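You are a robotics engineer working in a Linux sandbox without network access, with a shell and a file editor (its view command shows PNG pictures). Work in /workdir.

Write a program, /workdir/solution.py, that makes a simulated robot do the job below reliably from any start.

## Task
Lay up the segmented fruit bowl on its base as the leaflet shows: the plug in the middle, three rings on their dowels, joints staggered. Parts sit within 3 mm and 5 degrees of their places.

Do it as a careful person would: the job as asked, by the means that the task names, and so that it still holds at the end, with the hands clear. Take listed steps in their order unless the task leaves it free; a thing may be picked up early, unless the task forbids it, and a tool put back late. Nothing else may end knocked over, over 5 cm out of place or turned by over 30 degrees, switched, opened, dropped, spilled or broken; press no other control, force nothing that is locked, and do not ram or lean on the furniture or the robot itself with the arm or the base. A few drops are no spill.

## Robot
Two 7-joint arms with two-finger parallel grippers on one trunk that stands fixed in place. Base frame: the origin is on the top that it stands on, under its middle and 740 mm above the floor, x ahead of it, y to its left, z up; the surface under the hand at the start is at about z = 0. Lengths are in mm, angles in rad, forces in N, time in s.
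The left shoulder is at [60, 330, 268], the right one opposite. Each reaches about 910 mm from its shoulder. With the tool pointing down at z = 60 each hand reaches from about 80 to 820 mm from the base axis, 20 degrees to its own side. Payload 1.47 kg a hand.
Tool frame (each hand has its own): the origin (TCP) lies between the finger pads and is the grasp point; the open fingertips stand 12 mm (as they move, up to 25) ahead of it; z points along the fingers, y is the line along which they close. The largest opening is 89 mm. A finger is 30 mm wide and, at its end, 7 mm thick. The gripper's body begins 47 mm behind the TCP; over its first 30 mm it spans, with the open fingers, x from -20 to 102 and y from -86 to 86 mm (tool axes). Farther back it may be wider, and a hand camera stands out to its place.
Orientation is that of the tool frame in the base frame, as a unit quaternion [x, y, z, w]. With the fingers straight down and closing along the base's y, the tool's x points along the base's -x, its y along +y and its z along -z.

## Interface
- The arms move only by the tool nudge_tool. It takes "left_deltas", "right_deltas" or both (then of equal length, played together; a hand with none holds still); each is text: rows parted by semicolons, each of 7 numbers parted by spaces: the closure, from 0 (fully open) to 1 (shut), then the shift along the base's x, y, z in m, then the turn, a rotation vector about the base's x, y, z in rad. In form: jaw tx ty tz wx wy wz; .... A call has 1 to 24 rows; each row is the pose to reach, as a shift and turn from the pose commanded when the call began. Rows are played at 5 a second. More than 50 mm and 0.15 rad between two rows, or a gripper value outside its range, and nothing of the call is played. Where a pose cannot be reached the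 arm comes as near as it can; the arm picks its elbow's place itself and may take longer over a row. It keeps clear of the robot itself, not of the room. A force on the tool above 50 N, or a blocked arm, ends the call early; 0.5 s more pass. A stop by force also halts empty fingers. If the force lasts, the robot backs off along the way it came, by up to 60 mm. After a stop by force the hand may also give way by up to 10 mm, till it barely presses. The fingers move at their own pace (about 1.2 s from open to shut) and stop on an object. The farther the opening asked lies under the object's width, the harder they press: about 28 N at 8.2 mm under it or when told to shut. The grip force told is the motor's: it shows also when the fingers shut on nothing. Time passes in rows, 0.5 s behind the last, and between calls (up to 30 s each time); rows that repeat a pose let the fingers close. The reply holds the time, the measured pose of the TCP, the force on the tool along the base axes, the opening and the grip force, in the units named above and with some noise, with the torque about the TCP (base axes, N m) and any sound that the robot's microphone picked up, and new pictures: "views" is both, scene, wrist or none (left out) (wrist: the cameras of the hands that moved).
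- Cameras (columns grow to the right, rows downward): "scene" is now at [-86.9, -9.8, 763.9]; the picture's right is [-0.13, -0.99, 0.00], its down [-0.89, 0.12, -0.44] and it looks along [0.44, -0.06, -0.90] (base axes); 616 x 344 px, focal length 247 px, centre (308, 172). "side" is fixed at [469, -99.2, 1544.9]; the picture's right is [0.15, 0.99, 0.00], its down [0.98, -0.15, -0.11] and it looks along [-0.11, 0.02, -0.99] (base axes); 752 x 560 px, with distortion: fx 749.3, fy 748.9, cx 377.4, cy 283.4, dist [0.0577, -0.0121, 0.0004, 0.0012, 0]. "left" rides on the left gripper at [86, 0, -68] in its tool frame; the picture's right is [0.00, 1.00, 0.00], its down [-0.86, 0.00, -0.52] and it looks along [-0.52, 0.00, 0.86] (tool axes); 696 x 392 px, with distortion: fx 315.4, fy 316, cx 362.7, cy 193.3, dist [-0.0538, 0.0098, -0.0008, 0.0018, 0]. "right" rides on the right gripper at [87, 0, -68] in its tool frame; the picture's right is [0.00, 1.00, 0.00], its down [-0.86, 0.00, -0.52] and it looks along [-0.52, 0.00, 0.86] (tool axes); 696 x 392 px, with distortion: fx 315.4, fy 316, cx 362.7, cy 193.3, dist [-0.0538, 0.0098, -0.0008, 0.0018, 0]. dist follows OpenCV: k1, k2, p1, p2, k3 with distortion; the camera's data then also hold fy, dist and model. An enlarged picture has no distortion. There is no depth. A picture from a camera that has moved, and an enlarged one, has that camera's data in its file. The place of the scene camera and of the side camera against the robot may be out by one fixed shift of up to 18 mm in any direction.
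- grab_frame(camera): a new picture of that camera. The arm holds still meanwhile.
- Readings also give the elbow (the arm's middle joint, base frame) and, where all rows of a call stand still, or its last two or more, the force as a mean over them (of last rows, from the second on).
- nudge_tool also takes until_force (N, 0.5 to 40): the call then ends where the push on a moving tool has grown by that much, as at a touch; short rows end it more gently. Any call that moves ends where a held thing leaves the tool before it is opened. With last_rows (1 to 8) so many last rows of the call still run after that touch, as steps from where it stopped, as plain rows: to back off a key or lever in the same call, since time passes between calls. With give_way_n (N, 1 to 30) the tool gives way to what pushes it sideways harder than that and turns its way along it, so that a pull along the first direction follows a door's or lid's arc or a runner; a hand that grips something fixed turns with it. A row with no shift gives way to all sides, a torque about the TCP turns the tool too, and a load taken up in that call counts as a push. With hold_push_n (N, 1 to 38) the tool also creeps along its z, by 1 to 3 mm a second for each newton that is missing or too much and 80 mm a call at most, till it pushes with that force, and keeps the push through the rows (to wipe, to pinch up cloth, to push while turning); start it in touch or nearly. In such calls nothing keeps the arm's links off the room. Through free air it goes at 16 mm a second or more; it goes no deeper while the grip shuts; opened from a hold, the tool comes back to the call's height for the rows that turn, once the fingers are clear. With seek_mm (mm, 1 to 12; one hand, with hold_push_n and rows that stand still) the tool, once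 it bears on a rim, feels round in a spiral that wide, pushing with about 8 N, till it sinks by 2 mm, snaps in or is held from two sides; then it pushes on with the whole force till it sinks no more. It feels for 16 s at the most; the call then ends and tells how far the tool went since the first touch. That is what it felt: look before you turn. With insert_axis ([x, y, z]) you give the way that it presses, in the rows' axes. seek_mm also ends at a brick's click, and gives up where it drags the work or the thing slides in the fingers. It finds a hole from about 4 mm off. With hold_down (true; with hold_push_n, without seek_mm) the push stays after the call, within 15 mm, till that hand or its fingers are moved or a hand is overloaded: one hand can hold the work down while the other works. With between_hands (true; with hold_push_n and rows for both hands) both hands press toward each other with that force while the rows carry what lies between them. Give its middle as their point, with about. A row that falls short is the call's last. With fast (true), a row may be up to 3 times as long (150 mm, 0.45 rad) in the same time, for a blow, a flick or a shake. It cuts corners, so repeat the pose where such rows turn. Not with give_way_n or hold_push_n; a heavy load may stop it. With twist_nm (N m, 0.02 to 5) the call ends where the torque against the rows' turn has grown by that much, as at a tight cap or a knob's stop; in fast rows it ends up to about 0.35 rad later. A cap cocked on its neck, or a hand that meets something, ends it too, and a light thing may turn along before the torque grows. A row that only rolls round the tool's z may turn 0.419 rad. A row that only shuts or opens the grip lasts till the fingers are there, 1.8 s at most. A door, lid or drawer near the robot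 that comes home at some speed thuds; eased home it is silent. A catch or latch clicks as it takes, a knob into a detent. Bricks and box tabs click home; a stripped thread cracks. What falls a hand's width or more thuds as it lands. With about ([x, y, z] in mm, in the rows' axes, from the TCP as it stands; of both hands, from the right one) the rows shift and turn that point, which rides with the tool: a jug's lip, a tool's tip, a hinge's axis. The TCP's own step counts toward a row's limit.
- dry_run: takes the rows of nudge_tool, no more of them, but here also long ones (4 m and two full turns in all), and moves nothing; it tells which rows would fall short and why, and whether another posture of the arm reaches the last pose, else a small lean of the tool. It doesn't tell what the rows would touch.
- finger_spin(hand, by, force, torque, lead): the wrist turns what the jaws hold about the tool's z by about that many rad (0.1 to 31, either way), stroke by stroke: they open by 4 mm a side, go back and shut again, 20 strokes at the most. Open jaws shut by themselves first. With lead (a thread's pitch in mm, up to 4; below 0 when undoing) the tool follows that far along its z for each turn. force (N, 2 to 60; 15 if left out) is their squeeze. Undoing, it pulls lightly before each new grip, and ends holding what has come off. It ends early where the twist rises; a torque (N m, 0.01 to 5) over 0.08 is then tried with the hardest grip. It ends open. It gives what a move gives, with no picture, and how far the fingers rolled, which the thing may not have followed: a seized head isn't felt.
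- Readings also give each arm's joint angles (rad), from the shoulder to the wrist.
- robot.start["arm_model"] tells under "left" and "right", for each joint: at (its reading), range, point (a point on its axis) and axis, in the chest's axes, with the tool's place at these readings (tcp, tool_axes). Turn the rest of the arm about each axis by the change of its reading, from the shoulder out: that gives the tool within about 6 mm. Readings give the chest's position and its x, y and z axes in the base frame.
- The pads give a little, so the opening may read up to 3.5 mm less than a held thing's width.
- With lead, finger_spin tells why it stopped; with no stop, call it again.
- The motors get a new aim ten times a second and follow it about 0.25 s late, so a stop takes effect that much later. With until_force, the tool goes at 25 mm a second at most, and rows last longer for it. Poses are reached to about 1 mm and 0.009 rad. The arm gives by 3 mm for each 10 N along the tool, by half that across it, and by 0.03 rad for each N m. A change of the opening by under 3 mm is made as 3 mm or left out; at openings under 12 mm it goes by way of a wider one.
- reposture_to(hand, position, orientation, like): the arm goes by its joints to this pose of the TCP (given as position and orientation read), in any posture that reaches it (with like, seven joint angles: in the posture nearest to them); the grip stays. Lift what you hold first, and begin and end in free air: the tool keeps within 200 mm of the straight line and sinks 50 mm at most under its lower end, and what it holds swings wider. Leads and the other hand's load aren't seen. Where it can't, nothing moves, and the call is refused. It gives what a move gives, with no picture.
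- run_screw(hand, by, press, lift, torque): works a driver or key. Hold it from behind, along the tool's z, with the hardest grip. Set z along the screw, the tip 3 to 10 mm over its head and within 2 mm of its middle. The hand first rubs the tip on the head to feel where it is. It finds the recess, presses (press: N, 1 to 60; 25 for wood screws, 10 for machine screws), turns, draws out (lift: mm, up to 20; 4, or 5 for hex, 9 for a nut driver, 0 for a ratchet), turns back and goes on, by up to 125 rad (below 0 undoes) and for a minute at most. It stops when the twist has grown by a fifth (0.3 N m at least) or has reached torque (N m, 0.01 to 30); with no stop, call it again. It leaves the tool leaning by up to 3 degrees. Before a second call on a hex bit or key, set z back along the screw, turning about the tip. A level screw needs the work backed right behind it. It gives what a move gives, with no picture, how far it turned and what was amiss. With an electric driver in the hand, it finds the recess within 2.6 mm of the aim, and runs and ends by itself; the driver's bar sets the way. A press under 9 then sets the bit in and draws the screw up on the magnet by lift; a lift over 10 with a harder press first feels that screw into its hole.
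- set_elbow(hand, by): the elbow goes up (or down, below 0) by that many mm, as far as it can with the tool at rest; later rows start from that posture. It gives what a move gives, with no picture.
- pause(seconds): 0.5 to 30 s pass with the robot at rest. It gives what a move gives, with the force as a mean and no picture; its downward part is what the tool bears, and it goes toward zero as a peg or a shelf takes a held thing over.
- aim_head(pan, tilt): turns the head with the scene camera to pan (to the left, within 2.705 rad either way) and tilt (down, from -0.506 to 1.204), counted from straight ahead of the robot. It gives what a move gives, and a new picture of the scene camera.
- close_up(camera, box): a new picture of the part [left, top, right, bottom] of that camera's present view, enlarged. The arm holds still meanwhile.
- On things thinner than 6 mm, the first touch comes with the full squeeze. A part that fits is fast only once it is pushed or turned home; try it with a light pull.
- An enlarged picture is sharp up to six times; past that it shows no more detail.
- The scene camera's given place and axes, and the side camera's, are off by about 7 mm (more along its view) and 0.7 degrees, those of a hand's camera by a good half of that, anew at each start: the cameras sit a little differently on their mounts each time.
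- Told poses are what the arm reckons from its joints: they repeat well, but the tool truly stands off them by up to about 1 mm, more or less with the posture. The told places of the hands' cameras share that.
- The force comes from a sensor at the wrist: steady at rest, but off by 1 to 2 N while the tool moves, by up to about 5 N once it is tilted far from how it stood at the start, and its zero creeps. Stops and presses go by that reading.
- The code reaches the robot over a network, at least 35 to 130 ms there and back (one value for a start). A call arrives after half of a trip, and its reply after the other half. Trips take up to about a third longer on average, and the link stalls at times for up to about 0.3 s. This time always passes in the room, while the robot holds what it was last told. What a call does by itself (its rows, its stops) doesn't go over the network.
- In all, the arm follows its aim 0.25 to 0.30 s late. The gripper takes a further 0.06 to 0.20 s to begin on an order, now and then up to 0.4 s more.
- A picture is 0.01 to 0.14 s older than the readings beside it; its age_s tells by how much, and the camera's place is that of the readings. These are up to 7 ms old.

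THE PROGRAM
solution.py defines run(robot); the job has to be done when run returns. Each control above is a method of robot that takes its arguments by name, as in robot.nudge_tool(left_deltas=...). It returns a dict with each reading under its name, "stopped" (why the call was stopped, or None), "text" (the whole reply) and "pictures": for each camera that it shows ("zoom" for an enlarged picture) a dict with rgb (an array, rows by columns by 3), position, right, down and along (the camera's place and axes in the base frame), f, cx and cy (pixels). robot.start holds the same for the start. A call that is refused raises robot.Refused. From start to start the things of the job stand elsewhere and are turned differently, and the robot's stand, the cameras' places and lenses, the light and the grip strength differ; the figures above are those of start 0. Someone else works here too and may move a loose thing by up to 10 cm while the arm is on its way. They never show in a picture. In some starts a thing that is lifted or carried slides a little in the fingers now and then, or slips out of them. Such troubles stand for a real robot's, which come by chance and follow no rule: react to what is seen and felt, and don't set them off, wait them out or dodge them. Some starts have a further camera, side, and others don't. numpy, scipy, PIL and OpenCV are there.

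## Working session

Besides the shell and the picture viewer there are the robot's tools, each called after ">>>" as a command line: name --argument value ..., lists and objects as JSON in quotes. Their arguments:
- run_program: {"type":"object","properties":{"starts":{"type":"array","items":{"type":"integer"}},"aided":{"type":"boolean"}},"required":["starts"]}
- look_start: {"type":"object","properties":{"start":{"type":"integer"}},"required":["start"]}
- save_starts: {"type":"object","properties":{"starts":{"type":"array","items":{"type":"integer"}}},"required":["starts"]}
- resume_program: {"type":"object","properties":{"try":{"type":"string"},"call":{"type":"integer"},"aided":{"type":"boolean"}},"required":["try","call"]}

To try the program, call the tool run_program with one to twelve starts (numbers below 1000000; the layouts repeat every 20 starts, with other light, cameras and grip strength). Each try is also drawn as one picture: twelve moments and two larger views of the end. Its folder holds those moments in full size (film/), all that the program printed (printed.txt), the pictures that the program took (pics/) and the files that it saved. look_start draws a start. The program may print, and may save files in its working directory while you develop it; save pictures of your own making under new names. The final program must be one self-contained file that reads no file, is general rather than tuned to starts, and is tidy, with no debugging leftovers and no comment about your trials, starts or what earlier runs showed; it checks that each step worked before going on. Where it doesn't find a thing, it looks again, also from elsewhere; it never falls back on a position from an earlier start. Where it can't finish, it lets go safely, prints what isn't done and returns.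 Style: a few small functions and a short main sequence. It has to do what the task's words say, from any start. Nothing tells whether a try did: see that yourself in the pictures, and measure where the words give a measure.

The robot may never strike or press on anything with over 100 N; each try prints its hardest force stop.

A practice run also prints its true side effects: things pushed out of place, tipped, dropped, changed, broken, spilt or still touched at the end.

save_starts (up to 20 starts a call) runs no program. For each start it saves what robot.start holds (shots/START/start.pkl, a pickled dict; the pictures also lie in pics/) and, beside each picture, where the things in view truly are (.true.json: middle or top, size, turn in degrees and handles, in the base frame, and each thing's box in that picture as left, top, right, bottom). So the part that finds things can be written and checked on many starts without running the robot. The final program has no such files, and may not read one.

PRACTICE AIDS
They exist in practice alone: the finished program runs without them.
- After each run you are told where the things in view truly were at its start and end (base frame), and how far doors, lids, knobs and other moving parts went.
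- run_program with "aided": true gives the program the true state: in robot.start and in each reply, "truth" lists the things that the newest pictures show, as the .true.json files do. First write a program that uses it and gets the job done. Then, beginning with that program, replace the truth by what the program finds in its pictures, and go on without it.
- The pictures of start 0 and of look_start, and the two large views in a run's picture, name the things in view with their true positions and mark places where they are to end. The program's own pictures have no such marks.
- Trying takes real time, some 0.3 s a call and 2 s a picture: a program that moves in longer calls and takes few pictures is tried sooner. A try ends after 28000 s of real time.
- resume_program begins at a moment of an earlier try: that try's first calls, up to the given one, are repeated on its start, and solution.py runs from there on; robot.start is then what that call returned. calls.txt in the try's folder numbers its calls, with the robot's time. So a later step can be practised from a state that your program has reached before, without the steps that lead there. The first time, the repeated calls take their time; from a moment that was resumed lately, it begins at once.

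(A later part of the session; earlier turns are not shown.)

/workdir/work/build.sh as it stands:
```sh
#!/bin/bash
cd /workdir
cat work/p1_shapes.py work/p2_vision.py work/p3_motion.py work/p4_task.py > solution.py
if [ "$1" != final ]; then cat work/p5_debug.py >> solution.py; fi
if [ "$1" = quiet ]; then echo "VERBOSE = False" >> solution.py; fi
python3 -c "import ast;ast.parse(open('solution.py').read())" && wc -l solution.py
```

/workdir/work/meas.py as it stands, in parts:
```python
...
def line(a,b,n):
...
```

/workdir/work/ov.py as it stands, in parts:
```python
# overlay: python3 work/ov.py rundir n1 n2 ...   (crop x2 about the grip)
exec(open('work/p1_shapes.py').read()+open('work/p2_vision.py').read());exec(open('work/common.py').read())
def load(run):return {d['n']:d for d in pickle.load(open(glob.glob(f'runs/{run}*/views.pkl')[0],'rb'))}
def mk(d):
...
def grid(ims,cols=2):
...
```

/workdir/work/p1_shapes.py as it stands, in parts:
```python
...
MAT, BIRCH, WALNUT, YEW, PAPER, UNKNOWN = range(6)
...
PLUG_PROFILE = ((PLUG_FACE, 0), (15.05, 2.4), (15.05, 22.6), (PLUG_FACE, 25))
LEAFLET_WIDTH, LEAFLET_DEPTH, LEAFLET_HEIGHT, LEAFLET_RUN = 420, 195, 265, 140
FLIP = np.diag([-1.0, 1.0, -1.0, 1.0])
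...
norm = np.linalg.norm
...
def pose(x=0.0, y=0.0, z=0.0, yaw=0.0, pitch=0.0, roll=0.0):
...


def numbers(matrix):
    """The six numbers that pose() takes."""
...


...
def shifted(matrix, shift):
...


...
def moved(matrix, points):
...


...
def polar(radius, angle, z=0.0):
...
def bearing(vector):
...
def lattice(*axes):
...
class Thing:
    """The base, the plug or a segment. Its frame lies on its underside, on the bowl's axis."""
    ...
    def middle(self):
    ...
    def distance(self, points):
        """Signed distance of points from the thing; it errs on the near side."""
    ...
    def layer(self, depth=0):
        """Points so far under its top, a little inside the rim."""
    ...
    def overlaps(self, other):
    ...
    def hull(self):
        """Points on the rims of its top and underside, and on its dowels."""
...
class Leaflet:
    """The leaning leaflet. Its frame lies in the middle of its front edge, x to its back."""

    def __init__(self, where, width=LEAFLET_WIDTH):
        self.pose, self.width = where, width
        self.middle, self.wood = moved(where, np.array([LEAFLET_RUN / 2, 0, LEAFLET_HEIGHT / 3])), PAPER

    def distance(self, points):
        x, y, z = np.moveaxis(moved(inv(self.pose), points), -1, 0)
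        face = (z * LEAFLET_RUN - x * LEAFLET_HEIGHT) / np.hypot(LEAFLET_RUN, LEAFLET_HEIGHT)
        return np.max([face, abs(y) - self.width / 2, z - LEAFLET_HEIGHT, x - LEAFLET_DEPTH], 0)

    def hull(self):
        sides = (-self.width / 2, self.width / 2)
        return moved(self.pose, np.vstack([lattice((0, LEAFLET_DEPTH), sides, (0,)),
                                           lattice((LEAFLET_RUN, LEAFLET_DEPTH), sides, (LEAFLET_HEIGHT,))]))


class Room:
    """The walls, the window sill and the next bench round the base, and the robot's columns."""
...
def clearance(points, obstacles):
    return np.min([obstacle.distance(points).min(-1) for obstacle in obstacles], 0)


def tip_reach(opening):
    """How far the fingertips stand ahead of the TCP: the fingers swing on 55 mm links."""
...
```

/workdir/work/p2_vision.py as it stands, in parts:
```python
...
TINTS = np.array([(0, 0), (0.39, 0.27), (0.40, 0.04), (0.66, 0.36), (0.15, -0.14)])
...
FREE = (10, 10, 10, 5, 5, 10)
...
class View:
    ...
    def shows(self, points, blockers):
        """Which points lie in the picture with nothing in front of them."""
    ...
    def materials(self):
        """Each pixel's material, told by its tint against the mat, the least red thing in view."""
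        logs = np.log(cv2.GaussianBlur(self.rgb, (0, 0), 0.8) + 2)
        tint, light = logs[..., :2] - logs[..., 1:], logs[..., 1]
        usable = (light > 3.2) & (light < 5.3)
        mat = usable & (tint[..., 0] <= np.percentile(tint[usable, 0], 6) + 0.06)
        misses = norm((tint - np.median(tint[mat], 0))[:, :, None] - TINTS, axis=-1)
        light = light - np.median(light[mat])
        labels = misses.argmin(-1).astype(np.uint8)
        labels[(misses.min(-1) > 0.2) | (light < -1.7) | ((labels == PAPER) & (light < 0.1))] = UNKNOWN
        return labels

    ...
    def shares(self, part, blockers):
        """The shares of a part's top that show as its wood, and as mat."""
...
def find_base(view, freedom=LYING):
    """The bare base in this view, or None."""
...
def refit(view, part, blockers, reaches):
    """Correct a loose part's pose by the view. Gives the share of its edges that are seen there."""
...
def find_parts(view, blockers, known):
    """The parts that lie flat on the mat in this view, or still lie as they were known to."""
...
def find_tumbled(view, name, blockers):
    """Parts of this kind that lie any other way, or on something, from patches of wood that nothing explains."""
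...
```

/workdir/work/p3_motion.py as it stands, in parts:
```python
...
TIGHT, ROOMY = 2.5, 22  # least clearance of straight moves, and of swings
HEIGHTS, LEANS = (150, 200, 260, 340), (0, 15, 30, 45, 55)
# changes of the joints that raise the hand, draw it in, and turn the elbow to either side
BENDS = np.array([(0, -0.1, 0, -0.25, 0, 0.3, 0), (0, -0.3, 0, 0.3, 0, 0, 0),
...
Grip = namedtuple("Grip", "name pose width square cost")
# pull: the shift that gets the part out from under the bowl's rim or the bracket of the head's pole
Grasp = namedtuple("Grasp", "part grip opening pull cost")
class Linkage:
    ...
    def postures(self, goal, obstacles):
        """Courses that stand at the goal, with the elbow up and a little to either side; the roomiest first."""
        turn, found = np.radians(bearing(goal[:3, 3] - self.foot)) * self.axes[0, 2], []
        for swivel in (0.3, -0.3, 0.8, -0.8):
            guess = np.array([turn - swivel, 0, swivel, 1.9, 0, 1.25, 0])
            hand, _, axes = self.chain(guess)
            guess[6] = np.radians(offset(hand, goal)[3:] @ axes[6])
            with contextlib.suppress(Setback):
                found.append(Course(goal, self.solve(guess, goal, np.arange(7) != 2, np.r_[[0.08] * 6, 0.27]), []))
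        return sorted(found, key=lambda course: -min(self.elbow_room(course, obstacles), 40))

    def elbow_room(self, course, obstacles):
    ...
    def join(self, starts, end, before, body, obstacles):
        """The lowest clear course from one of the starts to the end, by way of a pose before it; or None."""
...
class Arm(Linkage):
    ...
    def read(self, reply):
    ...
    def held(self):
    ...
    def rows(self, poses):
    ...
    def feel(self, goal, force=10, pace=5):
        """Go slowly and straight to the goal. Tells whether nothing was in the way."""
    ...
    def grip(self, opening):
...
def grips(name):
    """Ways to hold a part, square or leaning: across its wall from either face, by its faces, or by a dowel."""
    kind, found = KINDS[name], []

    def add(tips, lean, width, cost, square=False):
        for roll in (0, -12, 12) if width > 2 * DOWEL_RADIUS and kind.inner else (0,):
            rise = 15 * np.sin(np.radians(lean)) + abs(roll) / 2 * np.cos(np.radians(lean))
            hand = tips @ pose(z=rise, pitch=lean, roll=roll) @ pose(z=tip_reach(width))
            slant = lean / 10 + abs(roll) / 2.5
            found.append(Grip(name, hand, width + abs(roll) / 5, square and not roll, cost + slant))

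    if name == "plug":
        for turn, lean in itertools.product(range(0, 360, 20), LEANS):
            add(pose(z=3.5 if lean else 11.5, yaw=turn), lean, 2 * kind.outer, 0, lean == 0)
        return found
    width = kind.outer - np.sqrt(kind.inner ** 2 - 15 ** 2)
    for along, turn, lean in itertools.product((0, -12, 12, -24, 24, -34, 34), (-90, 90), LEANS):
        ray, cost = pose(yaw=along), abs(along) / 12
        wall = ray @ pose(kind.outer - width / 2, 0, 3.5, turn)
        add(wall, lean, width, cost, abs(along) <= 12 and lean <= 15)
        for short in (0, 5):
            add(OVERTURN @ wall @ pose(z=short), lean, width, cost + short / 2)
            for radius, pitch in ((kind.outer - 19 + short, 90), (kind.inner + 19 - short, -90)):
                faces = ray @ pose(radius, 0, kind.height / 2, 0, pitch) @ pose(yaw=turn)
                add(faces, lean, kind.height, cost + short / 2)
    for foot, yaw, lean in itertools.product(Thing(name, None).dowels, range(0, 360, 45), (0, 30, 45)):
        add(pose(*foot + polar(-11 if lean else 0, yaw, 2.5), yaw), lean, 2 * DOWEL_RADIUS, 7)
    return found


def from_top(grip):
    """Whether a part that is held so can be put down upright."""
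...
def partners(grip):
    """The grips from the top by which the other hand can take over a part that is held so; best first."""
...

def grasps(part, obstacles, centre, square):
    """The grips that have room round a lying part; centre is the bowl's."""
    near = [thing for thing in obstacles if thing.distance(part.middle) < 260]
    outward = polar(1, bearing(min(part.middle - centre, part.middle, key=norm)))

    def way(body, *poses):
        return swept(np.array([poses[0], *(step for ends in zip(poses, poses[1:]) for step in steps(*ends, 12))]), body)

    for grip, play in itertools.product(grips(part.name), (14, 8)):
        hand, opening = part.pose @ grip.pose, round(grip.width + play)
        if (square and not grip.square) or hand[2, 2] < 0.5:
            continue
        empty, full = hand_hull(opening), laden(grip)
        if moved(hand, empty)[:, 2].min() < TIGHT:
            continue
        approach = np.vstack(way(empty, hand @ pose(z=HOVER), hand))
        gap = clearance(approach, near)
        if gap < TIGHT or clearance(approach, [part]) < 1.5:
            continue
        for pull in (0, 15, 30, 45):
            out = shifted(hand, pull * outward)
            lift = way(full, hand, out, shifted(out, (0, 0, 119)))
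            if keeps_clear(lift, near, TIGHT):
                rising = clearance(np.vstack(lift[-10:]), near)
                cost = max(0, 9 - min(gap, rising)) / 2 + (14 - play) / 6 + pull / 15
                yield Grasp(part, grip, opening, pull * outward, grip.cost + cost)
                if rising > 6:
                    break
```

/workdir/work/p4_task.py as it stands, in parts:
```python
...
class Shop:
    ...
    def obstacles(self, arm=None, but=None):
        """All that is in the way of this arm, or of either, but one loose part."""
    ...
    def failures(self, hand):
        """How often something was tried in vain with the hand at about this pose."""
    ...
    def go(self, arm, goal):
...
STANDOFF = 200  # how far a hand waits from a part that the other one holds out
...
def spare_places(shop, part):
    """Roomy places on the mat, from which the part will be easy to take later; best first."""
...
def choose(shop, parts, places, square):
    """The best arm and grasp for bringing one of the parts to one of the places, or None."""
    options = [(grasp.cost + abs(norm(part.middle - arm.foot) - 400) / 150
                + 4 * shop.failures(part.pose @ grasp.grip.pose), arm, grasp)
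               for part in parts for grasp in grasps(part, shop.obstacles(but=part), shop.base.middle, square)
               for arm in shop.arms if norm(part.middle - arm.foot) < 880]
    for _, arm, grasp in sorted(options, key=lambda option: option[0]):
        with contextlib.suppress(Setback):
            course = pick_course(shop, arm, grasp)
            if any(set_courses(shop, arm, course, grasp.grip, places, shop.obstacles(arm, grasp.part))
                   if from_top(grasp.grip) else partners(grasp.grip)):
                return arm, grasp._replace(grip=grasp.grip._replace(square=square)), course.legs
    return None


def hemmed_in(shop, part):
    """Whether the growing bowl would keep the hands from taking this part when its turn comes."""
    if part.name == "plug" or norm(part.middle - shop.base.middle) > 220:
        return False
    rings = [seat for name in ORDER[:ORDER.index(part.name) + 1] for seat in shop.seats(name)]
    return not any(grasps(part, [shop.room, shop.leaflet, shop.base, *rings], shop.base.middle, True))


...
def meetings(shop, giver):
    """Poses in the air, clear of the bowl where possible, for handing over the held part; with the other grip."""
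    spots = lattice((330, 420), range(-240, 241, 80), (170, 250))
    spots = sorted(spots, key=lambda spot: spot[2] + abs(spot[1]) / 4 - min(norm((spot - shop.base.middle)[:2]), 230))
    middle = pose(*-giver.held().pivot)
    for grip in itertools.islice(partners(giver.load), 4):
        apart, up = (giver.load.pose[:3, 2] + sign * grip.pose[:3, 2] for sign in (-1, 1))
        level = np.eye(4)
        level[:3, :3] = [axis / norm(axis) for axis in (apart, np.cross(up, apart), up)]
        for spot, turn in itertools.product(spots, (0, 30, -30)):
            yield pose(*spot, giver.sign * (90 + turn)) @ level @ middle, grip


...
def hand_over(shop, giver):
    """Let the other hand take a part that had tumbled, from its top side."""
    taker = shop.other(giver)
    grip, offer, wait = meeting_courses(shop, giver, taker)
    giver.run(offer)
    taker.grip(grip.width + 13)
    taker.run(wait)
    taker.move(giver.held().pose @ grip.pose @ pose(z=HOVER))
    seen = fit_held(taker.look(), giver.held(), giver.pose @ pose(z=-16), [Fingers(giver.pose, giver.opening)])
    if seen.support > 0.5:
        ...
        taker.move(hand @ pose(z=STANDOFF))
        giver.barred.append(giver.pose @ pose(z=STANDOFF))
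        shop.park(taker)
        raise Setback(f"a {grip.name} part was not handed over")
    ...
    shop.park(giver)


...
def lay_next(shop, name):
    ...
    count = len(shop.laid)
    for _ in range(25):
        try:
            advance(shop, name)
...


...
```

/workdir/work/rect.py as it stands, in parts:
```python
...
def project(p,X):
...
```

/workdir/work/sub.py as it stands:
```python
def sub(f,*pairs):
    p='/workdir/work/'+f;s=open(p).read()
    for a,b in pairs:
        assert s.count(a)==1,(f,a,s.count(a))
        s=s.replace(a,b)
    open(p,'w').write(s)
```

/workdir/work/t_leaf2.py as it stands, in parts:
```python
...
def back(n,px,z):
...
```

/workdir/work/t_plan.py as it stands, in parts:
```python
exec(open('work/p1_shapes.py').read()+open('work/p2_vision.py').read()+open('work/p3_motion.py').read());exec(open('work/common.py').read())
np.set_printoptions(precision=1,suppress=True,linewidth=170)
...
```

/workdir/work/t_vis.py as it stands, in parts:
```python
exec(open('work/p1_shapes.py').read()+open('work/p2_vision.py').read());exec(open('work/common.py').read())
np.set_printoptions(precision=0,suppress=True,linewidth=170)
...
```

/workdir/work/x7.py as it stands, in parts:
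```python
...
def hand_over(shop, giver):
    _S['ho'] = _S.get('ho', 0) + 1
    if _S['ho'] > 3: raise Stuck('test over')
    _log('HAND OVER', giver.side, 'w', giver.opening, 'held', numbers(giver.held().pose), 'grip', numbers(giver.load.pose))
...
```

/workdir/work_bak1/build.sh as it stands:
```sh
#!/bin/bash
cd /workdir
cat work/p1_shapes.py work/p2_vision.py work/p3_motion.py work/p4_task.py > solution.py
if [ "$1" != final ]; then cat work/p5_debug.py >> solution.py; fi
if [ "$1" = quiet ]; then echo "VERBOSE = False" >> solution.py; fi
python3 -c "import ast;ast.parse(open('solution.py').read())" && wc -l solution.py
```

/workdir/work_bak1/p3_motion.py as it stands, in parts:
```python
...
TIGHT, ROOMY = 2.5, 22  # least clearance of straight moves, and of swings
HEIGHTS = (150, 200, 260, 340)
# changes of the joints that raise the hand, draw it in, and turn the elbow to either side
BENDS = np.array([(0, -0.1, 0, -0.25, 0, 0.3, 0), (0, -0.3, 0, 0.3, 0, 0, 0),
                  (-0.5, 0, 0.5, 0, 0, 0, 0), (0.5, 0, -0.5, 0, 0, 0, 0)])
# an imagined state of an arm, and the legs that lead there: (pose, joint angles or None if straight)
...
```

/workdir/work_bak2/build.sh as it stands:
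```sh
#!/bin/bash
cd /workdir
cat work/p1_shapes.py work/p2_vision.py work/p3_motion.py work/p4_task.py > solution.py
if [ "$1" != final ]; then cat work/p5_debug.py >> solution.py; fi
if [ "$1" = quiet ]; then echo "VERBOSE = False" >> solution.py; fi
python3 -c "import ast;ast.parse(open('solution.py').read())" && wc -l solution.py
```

```bash
cd /workdir; python3 - <<'E'
exec(open('/workdir/work/sub.py').read())
sub('p1_shapes.py',
("LEAFLET_WIDTH, LEAFLET_DEPTH, LEAFLET_HEIGHT, LEAFLET_RUN = 420, 195, 265, 140",
 "LEAFLET_WIDTH, LEAFLET_DEPTH, LEAFLET_HEIGHT, LEAFLET_RUN, LEAFLET_POCKET = 420, 195, 265, 140, 75"),
('''    """The leaning leaflet. Its frame lies in the middle of its front edge, x to its back."""''',
 '''    """The leaflet, leaning on a narrower wedge. Its frame lies in the middle of its front edge, x to its back."""'''),
('''        return np.max([face, abs(y) - self.width / 2, z - LEAFLET_HEIGHT, x - LEAFLET_DEPTH], 0)
''','''        side = abs(y) - self.width / 2
        pocket = np.minimum(side + LEAFLET_POCKET, -face - 10)
        return np.max([face, side, pocket, z - LEAFLET_HEIGHT, x - LEAFLET_DEPTH], 0)
'''),
('''        sides = (-self.width / 2, self.width / 2)
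        return moved(self.pose, np.vstack([lattice((0, LEAFLET_DEPTH), sides, (0,)),
                                           lattice((LEAFLET_RUN, LEAFLET_DEPTH), sides, (LEAFLET_HEIGHT,))]))
''','''        front = lattice((0,), (-self.width / 2, self.width / 2), (0,))
        return moved(self.pose, np.vstack([front, front + (LEAFLET_RUN, 0, LEAFLET_HEIGHT)]))
'''),
("for obstacle in obstacles], 0)\n","for obstacle in obstacles], 0, initial=np.inf)\n"))
sub('p3_motion.py',
("HEIGHTS, LEANS = (150, 200, 260, 340), (0, 15, 30, 45, 55)\n",
 "HEIGHTS = (150, 200, 260, 340)\n# leans of the hand, each with how far the fingertips go ahead to keep the pads' touch centred\nLEANS = {0: 0, 15: 2, 30: 5, 45: 10.5, 55: 14.5}\n"),
("            add(pose(z=3.5 if lean else 11.5, yaw=turn), lean, 2 * kind.outer, 0, lean == 0)",
 "            add(pose(yaw=turn) @ pose(-LEANS[lean], 0, 3.5 if lean else 11.5), lean, 2 * kind.outer, 0, lean == 0)"),
("        wall = ray @ pose(kind.outer - width / 2, 0, 3.5, turn)\n",
 "        wall = ray @ pose(kind.outer - width / 2, 0, 3.5, turn) @ pose(-LEANS[lean])\n"),
("# pull: the shift that gets the part out from under the bowl's rim or the bracket of the head's pole",
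 "# pull: the shift that gets the part out from under something, such as the bowl's rim"),
('''def grasps(part, obstacles, centre, square):
    """The grips that have room round a lying part; centre is the bowl's."""
    near = [thing for thing in obstacles if thing.distance(part.middle) < 260]
    outward = polar(1, bearing(min(part.middle - centre, part.middle, key=norm)))
''','''def ways_out(part, obstacles):
    """No shift, then level ones of growing length, each to where the part has the most room to rise."""
    column, ways = np.vstack([part.hull()[::2] + (0, 0, up) for up in range(0, 121, 15)]), [np.zeros(3)]
    for length in (15, 30, 45, 65):
        shifts = polar(length, np.arange(0, 360, 15))
        ways.append(shifts[clearance(column + shifts[:, None], obstacles).argmax()])
    return ways


def grasps(part, obstacles, square):
    """The grips that have room round a lying part."""
    near = [thing for thing in obstacles if thing.distance(part.middle) < 260]
    pulls = ways_out(part, near)
'''),
('''        for pull in (0, 15, 30, 45):
            out = shifted(hand, pull * outward)
''','''        for pull in pulls:
            out = shifted(hand, pull)
'''),
("(14 - play) / 6 + pull / 15","(14 - play) / 6 + norm(pull) / 15"),
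("Grasp(part, grip, opening, pull * outward, grip.cost + cost)","Grasp(part, grip, opening, pull, grip.cost + cost)"))
sub('p4_task.py',
("grasps(part, shop.obstacles(but=part), shop.base.middle, square)","grasps(part, shop.obstacles(but=part), square)"),
("*rings], shop.base.middle, True))","*rings], True))"),
("    for grip in itertools.islice(partners(giver.load), 4):\n",
 "    for grip in sorted(itertools.islice(partners(giver.load), 8), key=lambda grip: shop.failures(grip.pose))[:4]:\n"),
("        giver.barred.append(giver.pose @ pose(z=STANDOFF))\n",
 "        shop.tried.append(grip.pose)\n        giver.barred.append(giver.pose @ pose(z=STANDOFF))\n"),
('''        with contextlib.suppress(Setback):
            if arm.load:
                arm.feel(shifted(arm.pose, (0, 0, -arm.pose[2, 3])), 5)
''','''        for place in spare_places(shop, arm.held())[:40:8] if arm.load else ():
            with contextlib.suppress(Setback):
                shop.go(arm, pose(*place.middle[:2], 150, bearing(place.middle - arm.foot) + 180))
                break
        with contextlib.suppress(Setback):
            if arm.load:
                arm.feel(shifted(arm.pose, (0, 0, -arm.pose[2, 3])), 5)
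'''),
("    for _ in range(25):\n","    for _ in range(32):\n"))
E
cat work/p[1-4]_*.py > work/lib_new.py; cat work_bak4/p[1-4]_*.py > work/lib_old.py
cat > work/t_grip.py <<'E'
import sys,time
exec(open(sys.argv[1]).read())
# width at which the pads meet a fixed part, and the number of partners
for name in ('small','medium','large'):
    part=Thing(name,np.eye(4));rows={}
    for g in grips(name):
        if not from_top(g) or g.width<25 or abs(numbers(g.pose)[5])>1: continue
        lean=round(np.degrees(np.arccos(min(1,g.pose[2,2]))))
        pad=lattice(np.linspace(-15,15,31),np.arange(-40,40,0.25),np.arange(0,45,1.0)-tip_reach(g.width))
        ins=pad[part.distance(moved(g.pose,pad))<0]
        rows.setdefault(lean,[]).append((ins[:,1].max()-ins[:,1].min()-g.width,abs(ins[:,1].max()+ins[:,1].min())/2))
    print(name,{k:np.max(v,0).round(1).tolist() for k,v in rows.items()})
t=time.time()
for name in ('plug','small','medium','large'):
    G=[g for g in grips(name) if not from_top(g) and g.cost<7][::7]
    print(name,len(G),'with partner',sum(any(partners(g)) for g in G))
print(time.time()-t)
E
python3 work/t_grip.py work/lib_old.py; python3 work/t_grip.py work/lib_new.py
```

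```text
small {0: [-0.1, 0.0], 15: [1.4, 0.8], 30: [3.2, 1.6], 45: [6.2, 3.1], 55: [10.2, 5.1]}
medium {0: [-0.4, 0.0], 15: [0.8, 0.6], 30: [2.1, 1.2], 45: [4.1, 2.2], 55: [6.8, 3.6]}
large {0: [-0.5, 0.0], 15: [0.5, 0.5], 30: [1.5, 1.0], 45: [3.0, 1.8], 55: [5.0, 2.8]}
plug 0 with partner 0
small 50 with partner 39
medium 50 with partner 46
large 50 with partner 48
6.464588403701782
small {0: [-0.1, 0.0], 15: [0.7, 0.4], 30: [0.9, 0.5], 45: [0.4, 0.2], 55: [0.7, 0.4]}
medium {0: [-0.4, 0.0], 15: [0.1, 0.2], 30: [0.6, 0.5], 45: [0.1, 0.2], 55: [0.3, 0.4]}
large {0: [-0.5, 0.0], 15: [0.0, 0.2], 30: [0.3, 0.4], 45: [0.0, 0.2], 55: [0.3, 0.4]}
plug 0 with partner 0
small 50 with partner 37
medium 50 with partner 43
large 50 with partner 45
6.6915881633758545
```

```bash
cd /workdir; cat > work/t_pocket.py <<'E'
exec(open('work/ov.py').read().split("if __name__")[0]);exec(open('work/p3_motion.py').read())
np.set_printoptions(precision=0,suppress=True,linewidth=200)
D=load('037s');last=None
for n in sorted(D):
    if D[n]['held']:continue
    v,bowl,_=mk(D[n]);L=Leaflet(D[n]['leaflet'],428);B=bowl+[L]
    vis=v.shows(np.array([[622,-140,30.],[640,-165,30],[580,-120,30]]),B).sum()
    if not vis and n<500: continue
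    parts=find_parts(v,B,[]);odd=find_tumbled(v,'medium',B+parts)
    got=[p for p in parts+odd if p.name=='medium' and (p.middle[0]>520 or not p.flat)]
    print(n,vis,' | '.join('%s up%s t%.2f'%(p.middle,np.degrees(np.arccos(p.pose[2,2])).round(),p.trust) for p in got),end=' ;; ')
    if got and n<500:last=got[0],B
print()
if last:
    p,B=last;room=Room(B[0],[np.array([60,330,0]),np.array([60,-330,0])])
    G=sorted(grasps(p,[room]+B,False),key=lambda g:g.cost)
    print(len(G));[print(numbers(g.grip.pose),g.grip.width,g.pull,round(g.cost,1),any(partners(g.grip))) for g in G[:8]]
E
python3 work/t_pocket.py
```

```text
60 3  ;; 67 1  ;; 68 3  ;; 69 3  ;; 70 1  ;; 77 2  ;; 78 3  ;; 90 3 [ 626. -136.   24.] up160.0 t0.71 ;; 97 1  ;; 98 3  ;; 99 3  ;; 100 1  ;; 107 2  ;; 108 3  ;; 117 3 [ 626. -136.   22.] up164.0 t0.83 ;; 125 3  ;; 126 3  ;; 127 1  ;; 134 2  ;; 135 3  ;; 526 0  ;; 527 0 [125. 707.  19.] up37.0 t-0.10 ;; 528 0  ;; 699 0  ;; 700 0 [451. 672.  39.] up147.0 t0.33 ;; 701 0  ;; 
82
[ 77.   4. -11.  90. -15. 180.] 37.90524980688875 [ -0. -30.   0.] 4.1 True
[ 77.   4. -11.  90. -15. 180.] 37.90524980688875 [ -0. -30.   0.] 5.1 True
[ 70.  31.  -8. -66.   0. 180.] 37.90524980688875 [ -0. -30.   0.] 6.1 True
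[ 75.  16.  -8. 102.   0. 180.] 37.90524980688875 [ -0. -30.   0.] 6.1 True
[ 75.  16.  -8. -78.   0. 180.] 37.90524980688875 [ -0. -30.   0.] 6.1 True
[ 77.   4. -16.  90. -15. 180.] 37.90524980688875 [ -0. -30.   0.] 6.9 True
[ 70.  31.  -8. -66.   0. 180.] 37.90524980688875 [ -0. -30.   0.] 7.1 True
[ 75.  16.  -8. 102.   0. 180.] 37.90524980688875 [ -0. -30.   0.] 7.1 True
```

```bash
cd /workdir; cat > work/t_pocket2.py <<'E'
exec(open('work/ov.py').read().split("if __name__")[0]);exec(open('work/p3_motion.py').read())
np.set_printoptions(precision=0,suppress=True,linewidth=200)
D=load('037s');ims=[]
v,bowl,_=mk(D[117]);B=bowl+[Leaflet(D[117]['leaflet'],428)]
true=find_tumbled(v,'medium',B+find_parts(v,B,[]))[0]
for n in (60,68,69,90,98,99,125,126):
    v,bowl,_=mk(D[n]);B=bowl+[Leaflet(D[n]['leaflet'],428)]
    p=Thing('medium',true.pose);s=refit(v,p,B,(3,2,1.5,1));print(n,'from truth: support %.2f'%s,np.round(v.shares(p,B),2).tolist(),p.middle,'dist',norm(p.middle-v.eye).round())
    c=v.project(true.middle);r=int(90*v.picture['f']/norm(true.middle-v.eye))
    col=np.uint8([(60,120,60),(120,200,230),(30,60,130),(0,120,255),(230,230,230),(0,0,0)])[v.materials]
    ims.append(np.vstack([cv2.resize(cv2.getRectSubPix(i,(2*r,2*r),tuple(map(float,c))),(170,170)) for i in (np.uint8(np.clip(v.picture['rgb'][...,::-1]*1.7,0,255)),col)]))
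grid(ims,8)
E
python3 work/t_pocket2.py
```

```text
60 from truth: support 0.89 [0.83, 0.0] [ 626. -135.   22.] dist 397.0
68 from truth: support 0.91 [0.5, 0.0] [ 627. -136.   23.] dist 325.0
69 from truth: support 0.98 [0.25, 0.0] [ 627. -136.   22.] dist 394.0
90 from truth: support 0.89 [0.81, 0.0] [ 626. -136.   22.] dist 398.0
98 from truth: support 0.93 [0.5, 0.0] [ 626. -136.   23.] dist 325.0
99 from truth: support 0.94 [0.22, 0.0] [ 627. -136.   23.] dist 394.0
125 from truth: support 0.92 [0.36, 0.0] [ 626. -136.   23.] dist 325.0
126 from truth: support 0.97 [0.17, 0.0] [ 626. -136.   23.] dist 394.0
```

View /workdir/work/a.png

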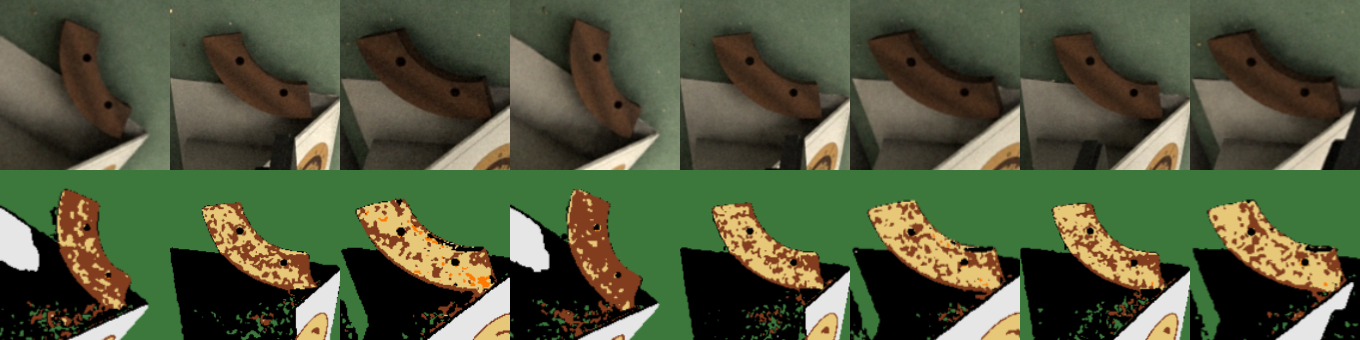

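```bash
cd /workdir; ls -la runs/*/views.pkl | awk '{print $5,$9}' | sed 's/runs.//; s/.views.pkl//' | awk '{printf "%s ",$2}'; echo; ls shots | tr '\n' ' '; nproc
```

```text
007_start18 008_start18 011_start18 014_start1 014_start11 014_start3 014_start7 017_start0 017_start1 017_start11 017_start12 017_start2 017_start4 017_start5 017_start8 017_start9 020_start5 021_start5 022_start20 022_start21 022_start25 022_start26 022_start32 022_start33 022_start34 022_start35 022_start36 022_start37 022_start38 022_start39 027_start41 027_start43 027_start52 027_start54 030_start52 030_start72 031_start44 031_start45 031_start46 031_start47 031_start48 031_start49 031_start50 031_start53 031_start55 031_start56 031_start57 032_start0 032_start2 032_start4 032_start6 032_start9 033_start0 034_start10 034_start13 034_start6 034_start8 035_start51 035_start58 035_start59 035_start60 035_start61 035_start62 035_start63 035_start65 035_start66 035_start67 035_start68 037_start76 037s 038_start76 
0 1 10 11 12 13 14 15 16 17 18 19 2 3 4 5 6 7 8 9 2
```

```bash
cd /workdir; cat > work/t_tint.py <<'E'
exec(open('work/ov.py').read().split("if __name__")[0])
def feats(v):
    logs = np.log(cv2.GaussianBlur(v.rgb, (0, 0), 0.8) + 2)
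    tint, light = logs[..., :2] - logs[..., 1:], logs[..., 1]
    usable = (light > 3.2) & (light < 5.3)
    mat = usable & (tint[..., 0] <= np.percentile(tint[usable, 0], 6) + 0.06)
    return np.dstack([tint-np.median(tint[mat],0),light-np.median(light[mat])]).astype(np.float32)
out=[]
runs=[r.split('/')[1] for r in sorted(glob.glob('runs/03[1-5]*/views.pkl'))][::2]+['037s']
for r in runs:
    D=load(r);known=[]
    for n in sorted(D)[8::5]:
        if D[n]['held']:continue
        v,bowl,_=mk(D[n]);B=bowl+[Leaflet(D[n]['leaflet'],428)];F=feats(v)
        parts=find_parts(v,B,[])
        for p in known:
            if not any(p.overlaps(q) for q in parts) and v.shares(p,B)[1]<0.03:
                q=Thing(p.name,p.pose)
                if refit(v,q,B,(2,1.5,1))>0.8:parts.append(q)
        known=parts+[p for p in known if not any(p.overlaps(q) for q in parts)]
        for p in parts+bowl[1:]:
            pts=p.layer();pts=pts[v.shows(pts,[b for b in B if b is not p])]
            if len(pts)>12:
                f=cv2.remap(F,v.project(pts).astype(np.float32)[None],None,cv2.INTER_NEAREST)[0]
                out.append((p.wood,p in bowl,f,r))
pickle.dump(out,open('work/tints.pkl','wb'))
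E
time python3 work/t_tint.py; cat > work/t_tint2.py <<'E'
import pickle,numpy as np,cv2
O=pickle.load(open('work/tints.pkl','rb'));im=np.full((420,1260,3),255,np.uint8)
col={1:(0,170,230),2:(120,40,20),3:(0,0,255)}
for w,onb,f,r in O:
    m=np.median(f,0)
    for k,(a,b) in enumerate((((m[0]-0.1)/0.8,(m[1]+0.2)/0.9),((m[2]+1.6)/3.2,(m[1]+0.2)/0.9),((m[2]+1.6)/3.2,(m[0]-0.1)/0.8))):
        cv2.circle(im,(int(420*k+420*a),int(420-420*b)),2,col[w],-1)
for k in (1,2):cv2.line(im,(420*k,0),(420*k,420),(0,0,0));cv2.line(im,(420*k+210,0),(420*k+210,420),(200,200,200))
cv2.imwrite('work/a.png',im)
for w in (1,2,3):
    M=np.array([np.median(f,0) for ww,_,f,_ in O if ww==w])
    if len(M):print(w,len(M));print(np.percentile(M,(0.5,5,50,95,99.5),axis=0).T.round(2))
E
python3 work/t_tint2.py
```

```text
1 386
[[ 0.32  0.34  0.38  0.4   0.42]
 [ 0.13  0.2   0.25  0.29  0.3 ]
 [-0.15  0.    0.25  0.47  0.58]]
2 194
[[ 0.3   0.33  0.39  0.43  0.45]
 [-0.05 -0.01  0.04  0.09  0.14]
 [-1.13 -0.86 -0.54 -0.22  0.07]]
3 73
[[ 0.39  0.54  0.63  0.67  0.69]
 [ 0.09  0.21  0.34  0.44  0.46]
 [-0.66 -0.57 -0.1   0.16  0.26]]
real	2m0.111s
user	1m48.190s
sys	0m3.240s
```

View /workdir/work/a.png

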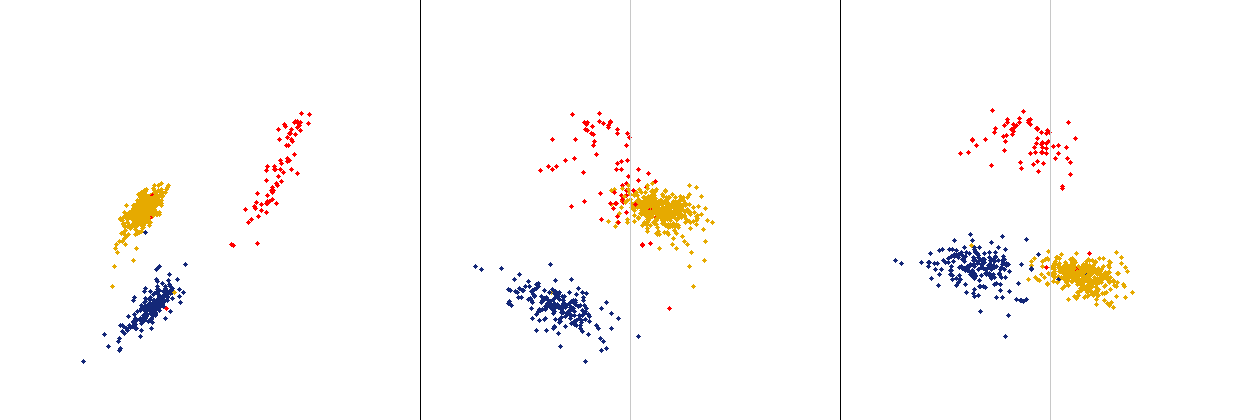

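```bash
cd /workdir; python3 - <<'E'
exec(open('/workdir/work/sub.py').read())
sub('p2_vision.py',
('''        misses = norm((tint - np.median(tint[mat], 0))[:, :, None] - TINTS, axis=-1)
        light = light - np.median(light[mat])
        labels = misses.argmin(-1).astype(np.uint8)
''','''        tint, light = tint - np.median(tint[mat], 0), light - np.median(light[mat])
        misses = norm(tint[:, :, None] - TINTS, axis=-1)
        labels = misses.argmin(-1).astype(np.uint8)
        alike = (labels == BIRCH) | (labels == WALNUT)  # walnut in shade comes near birch, but is far darker
        labels[alike] = np.where(tint[alike, 1] + 0.15 * light[alike] > 0.11, BIRCH, WALNUT)
'''))
E
cat work/p[1-4]_*.py > work/lib_new.py
cat > work/t_cmp.py <<'E'
import sys
exec(open('work/ov.py').read().split("if __name__")[0]);exec(open(sys.argv[1]).read())
runs=[r.split('/')[1] for r in sorted(glob.glob('runs/03[1-5]*/views.pkl'))][1::2];out={}
for r in runs:
    D=load(r)
    for n in sorted(D)[:9:2]+sorted(D)[9::7]:
        if D[n]['held']:continue
        v,bowl,_=mk(D[n]);B=bowl+[Leaflet(D[n]['leaflet'],428)]
        out[r,n]=([(p.name,p.middle) for p in find_parts(v,B,[])] if n>8 else [],[b.middle for b in [find_base(v,FREE)] if b] if n<=8 else [])
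pickle.dump(out,open(sys.argv[1]+'.pkl','wb'))
E
(python3 work/t_cmp.py work/lib_old.py & python3 work/t_cmp.py work/lib_new.py; wait); python3 - <<'E'
import pickle,numpy as np
A,B=(pickle.load(open(f'/workdir/work/lib_{k}.py.pkl','rb')) for k in ('old','new'))
print(len(A),'views; parts',sum(len(v[0]) for v in A.values()),sum(len(v[0]) for v in B.values()),'bases',sum(len(v[1]) for v in A.values()),sum(len(v[1]) for v in B.values()))
for k in A:
    for t,X,Y in (('lost',A,B),('gained',B,A)):
        for n,m in X[k][0]:
            if not any(n==n2 and np.linalg.norm(m-m2)<4 for n2,m2 in Y[k][0]):
                conf=sum(n==n2 and np.linalg.norm(m-m2)<8 for kk in Y if kk[0]==k[0] for n2,m2 in Y[kk][0])
                print(t,k[0][-7:],k[1],n,m[:2].round(),'seen elsewhere',conf)
E
python3 work/t_pocket.py | head -1
```

```text
203 views; parts 353 355 bases 63 63
lost start47 45 medium [ 429. -105.] seen elsewhere 2
lost start49 24 medium [ 300. -204.] seen elsewhere 1
gained start49 31 medium [274. 229.] seen elsewhere 3
lost start49 52 large [ 126. -147.] seen elsewhere 2
gained start53 24 small [318. 516.] seen elsewhere 0
gained start53 66 medium [187. 430.] seen elsewhere 0
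gained start53 66 large [164. 531.] seen elsewhere 0
lost start56 10 large [ 135. -131.] seen elsewhere 1
gained _start0 9 small [ 203. -401.] seen elsewhere 2
lost _start0 24 medium [440. -62.] seen elsewhere 1
gained _start4 38 large [472. 411.] seen elsewhere 3
lost _start9 31 large [ 127. -147.] seen elsewhere 2
gained start10 66 medium [253. 408.] seen elsewhere 2
lost _start6 24 medium [210. 151.] seen elsewhere 1
gained start51 10 small [474. 505.] seen elsewhere 1
gained start59 52 medium [479. 279.] seen elsewhere 1
lost start63 9 medium [ 459. -414.] seen elsewhere 1
gained start63 9 medium [ 462. -411.] seen elsewhere 1
60 3 [ 626. -135.   22.] up163.0 t0.91 ;; 67 1  ;; 68 3 [ 627. -135.   23.] up158.0 t1.07 ;; 69 3 [ 627. -136.   23.] up160.0 t0.82 ;; 70 1 [347. -67.  11.] up1.0 t0.97 ;; 77 2 [ 626. -136.   23.] up161.0 t0.62 ;; 78 3  ;; 90 3 [ 628. -137.   25.] up160.0 t0.94 ;; 97 1  ;; 98 3 [ 627. -137.   25.] up158.0 t1.09 ;; 99 3 [ 627. -136.   23.] up161.0 t0.85 ;; 100 1  ;; 107 2 [ 626. -136.   23.] up161.0 t0.61 ;; 108 3  ;; 117 3 [ 627. -137.   24.] up161.0 t0.88 ;; 125 3 [ 626. -137.   25.] up159.0 t1.09 ;; 126 3 [ 627. -136.   22.] up161.0 t0.87 ;; 127 1  ;; 134 2 [ 626. -136.   23.] up161.0 t0.61 ;; 135 3  ;; 526 0  ;; 527 0  ;; 528 0  ;; 699 0  ;; 700 0  ;; 701 0  ;; 
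```

```bash
cd /workdir; cat > work/t_lost.py <<'E'
exec(open('work/ov.py').read().split("if __name__")[0])
old={};exec(open('work/lib_old.py').read(),old)
ims=[]
for r,n,P in (('031_start49',52,(126,-147)),('031_start56',10,(135,-131)),('032_start9',31,(127,-147)),('031_start47',45,(429,-105)),('031_start49',24,(300,-204)),('033_start0',24,(440,-62)),('034_start6',24,(210,151))):
    d=load(r)[n];v,bowl,_=mk(d);vo=old['View'](d['picture'],d['trim']);P=np.r_[P,15.]
    c=v.project(P);k=int(95*v.picture['f']/norm(P-v.eye))
    pal=np.uint8([(60,120,60),(120,200,230),(30,60,130),(0,120,255),(230,230,230),(0,0,0)])
    ims.append(np.vstack([cv2.resize(cv2.getRectSubPix(i,(2*k,2*k),tuple(map(float,c))),(160,160)) for i in (np.uint8(np.clip(v.picture['rgb'][...,::-1]*1.4,0,255)),pal[vo.materials],pal[v.materials])]))
grid(ims,7)
E
python3 work/t_lost.py
```

```text
(no output)
```

View /workdir/work/a.png

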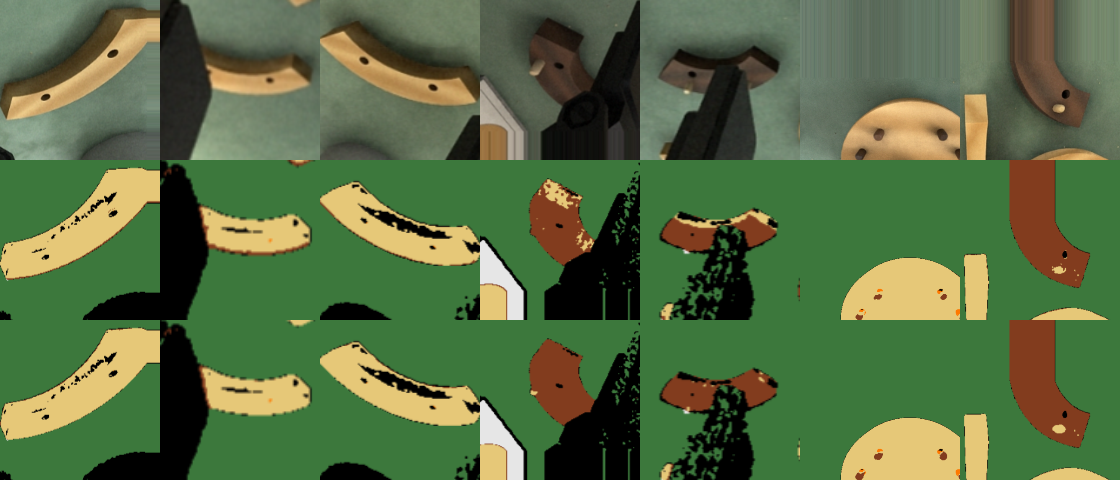

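```bash
cd /workdir; awk '$2>1205 && $2<1235' runs/037_start76/calls.txt | awk '{printf "%s:%s:%s ",$1,$2,substr($4,1,1)}'; sed -i "s/    if _S\['ho'\] > 3/    if _S['ho'] > 5/" work/x7.py; work/build.sh; cat work/x7.py >> solution.py; echo "FREE_SEAT, TRAIL = (302, 58), np.array([700., -270, 0])" >> solution.py
```

```text
669:1206.2:n 670:1207.2:n 671:1207.4:g 672:1210.4:r 673:1210.5:g 674:1216.3:r 675:1216.5:g 676:1219.1:r 677:1221.0:r 678:1223.2:r 679:1223.4:g 680:1229.2:r 681:1231.1:r 682:1231.3:g 1705 solution.py
```

>>> resume_program --try "036_start76" --call 395

```text
start 76: the program ran to its end; ended at 922 s after 145 calls; force stops 0; side effects: none; picture: runs/039_start76/film.png
truly, at the start (base frame, mm): yew plug middle [263.0, 241.0, 13.0], turned -164.0 degrees; small birch segment middle [141.0, 211.0, 16.0], turned 107.0 degrees; small birch segment middle [292.0, 467.0, 16.0], turned -1.0 degrees; small birch segment middle [280.0, -287.0, 16.0], turned -160.0 degrees; small birch segment middle [197.0, 41.0, 16.0], turned 47.0 degrees; medium walnut segment middle [172.0, 453.0, 16.0], turned -81.0 degrees; medium walnut segment middle [450.0, 245.0, 16.0], turned 0.0 degrees; medium walnut segment middle [385.0, -96.0, 16.0], turned 23.0 degrees; medium walnut segment middle [620.0, -225.0, 16.0], turned -179.0 degrees; large birch segment middle [360.0, 275.0, 10.0], turned -4.0 degrees; large birch segment middle [486.0, 551.0, 10.0], turned -108.0 degrees; large birch segment middle [291.0, -119.0, 10.0], turned 0.0 degrees; large birch segment middle [147.0, -130.0, 10.0], turned -175.0 degrees; bowl leaflet middle [623.0, 90.0, 133.0], turned -89.0 degrees
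truly, at the end (base frame, mm): yew plug middle [350.0, 107.0, 55.0], turned -124.0 degrees; small birch segment middle [351.0, 51.0, 68.0], turned -90.0 degrees; small birch segment middle [295.0, 107.0, 68.0], turned 180.0 degrees; small birch segment middle [351.0, 163.0, 68.0], turned 90.0 degrees; small birch segment middle [406.0, 107.0, 68.0], turned 0.0 degrees; medium walnut segment middle [400.0, 59.0, 88.0], turned -44.0 degrees; medium walnut segment middle [302.0, 156.0, 88.0], turned 135.0 degrees; medium walnut segment middle [400.0, 156.0, 88.0], turned 45.0 degrees; medium walnut segment middle [394.0, -96.0, 13.0], turned 78.0 degrees; large birch segment middle [360.0, 275.0, 10.0], turned -4.0 degrees; large birch segment middle [486.0, 551.0, 10.0], turned -108.0 degrees; large birch segment middle [291.0, -119.0, 10.0], turned 0.0 degrees; large birch segment middle [147.0, -130.0, 10.0], turned -175.0 degrees; rack leaflet middle [322.0, 841.0, 133.0], turned 180.0 degrees
                                                                                                                                                                                                                                                                                                                                                                                                                                                                                                                                                                                                                                                                                                                                                                                                                                                                                                                                                                                                                                                                                                                                                                                                                                                                                                                                                                                                                                         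                                                                                                                                                                                                                                                                                                                                                                                                                                                                                                                                                                                                                                                                                                                                                                                                                                                                                                                                                                                                                                                                                                   
[ 922| 263] end: laid 8 picks 4 gap 2 room right 773.2
```

```bash
cd /workdir; grep -v '^ *$' runs/039_start76/printed.txt | sed 's/  */ /g' | cut -c1-190 | head -60
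```

```text
[ 655| 6] note 1 2 missing ['medium', 'large'] [('large', array([ 137., -132., 11.]), 1)]
[ 664| 18] note 2 4 missing ['medium'] []
[ 708| 60] note 8 5 missing [] [('medium', array([ 713., -273., 22.]), 160)]
[ 712| 63] no choice [('medium', array([ 713., -273.]))] True 0.2s
[ 712| 66] FETCH medium [ 713. -273.] right phi 27 lean 165 w 38 open 52 pull 0 cost 3.5 roll 180 veto 0 2.2s
[ 729| 77] clasp right True want 37.9 opening 38.1 view 10
[ 733| 81] HAND OVER right w 38.1 held [ 639. -262.1 49.7 -8. -19.9 179.7] grip [ 67.4 35. -12. 113.3 -15.7 -178. ]
[ 733| 84] MEET right [428.9 226.4 209.5 42.6 -51. 40.2] grip [76.7 -9.6 31.2 78. 45. 0. ] 3.1s
[ 739| 90] LOST [ 654.4 -282. 200.2 -114.8 22.5 21.8] 4.8 after 6.3 s (732.7, array([ 692.8, -304.9, 84. ]))
a medium part slipped out of the right hand
[ 742| 95] note 11 5 missing [] [('medium', array([ 681., -302., 23.]), 158)]
[ 750| 99] no choice [('medium', array([ 681., -302.]))] True 0.0s
[ 750| 101] FETCH medium [ 681. -302.] right phi -0 lean 102 w 22 open 36 pull 0 cost 4.8 roll 102 veto 0 2.2s
a medium part is not where it was
[ 769| 115] note 13 5 missing [] []
[ 775| 120] LAY medium [ 682. -302.] right phi 0 lean 0 w 38 open 52 pull 0 cost 1.4 roll 0 veto 0 0.7s
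a medium part is not where it was
[ 850| 189] note 22 5 missing [] [('medium', array([ 681., -301., 22.]), 159)]
[ 857| 193] no choice [('medium', array([ 681., -301.]))] True 0.0s
[ 857| 195] FETCH medium [ 681. -301.] right phi -9 lean 102 w 22 open 36 pull 0 cost 7.3 roll 102 veto 0 1.7s
[ 871| 204] between 24 True 0.81 [ 1.3 -0.2 -1.3]
[ 873| 206] clasp right True want 22.4 opening 21.2 view 24
[ 876| 209] HAND OVER right w 21.2 held [ 737.5 -353. 50.3 137.3 -18.5 -180. ] grip [110.3 -17.9 2.2 93.7 -0.4 104.2]
[ 876| 211] MEET right [400. -25.2 189.7 0.2 -0.3 52.1] grip [ 75.4 16. 27.7 -78. 0. 0. ] 1.9s
[ 896| 236] held 25 medium [-2.5 0.3 -0.1 -0.5 -0.1 0.7] 0.55 232
[ 903| 243] clasp left True want 37.9 opening 39.6 view 25
Not done: there is no place to put a part down. Parts still to be laid: 0 plug, 0 small, 1 medium, 4 large.
[ 922| 263] end: laid 8 pictures 25 []
[ 922| 263] end: laid 8 picks 4 gap 2 room right 773.2
```

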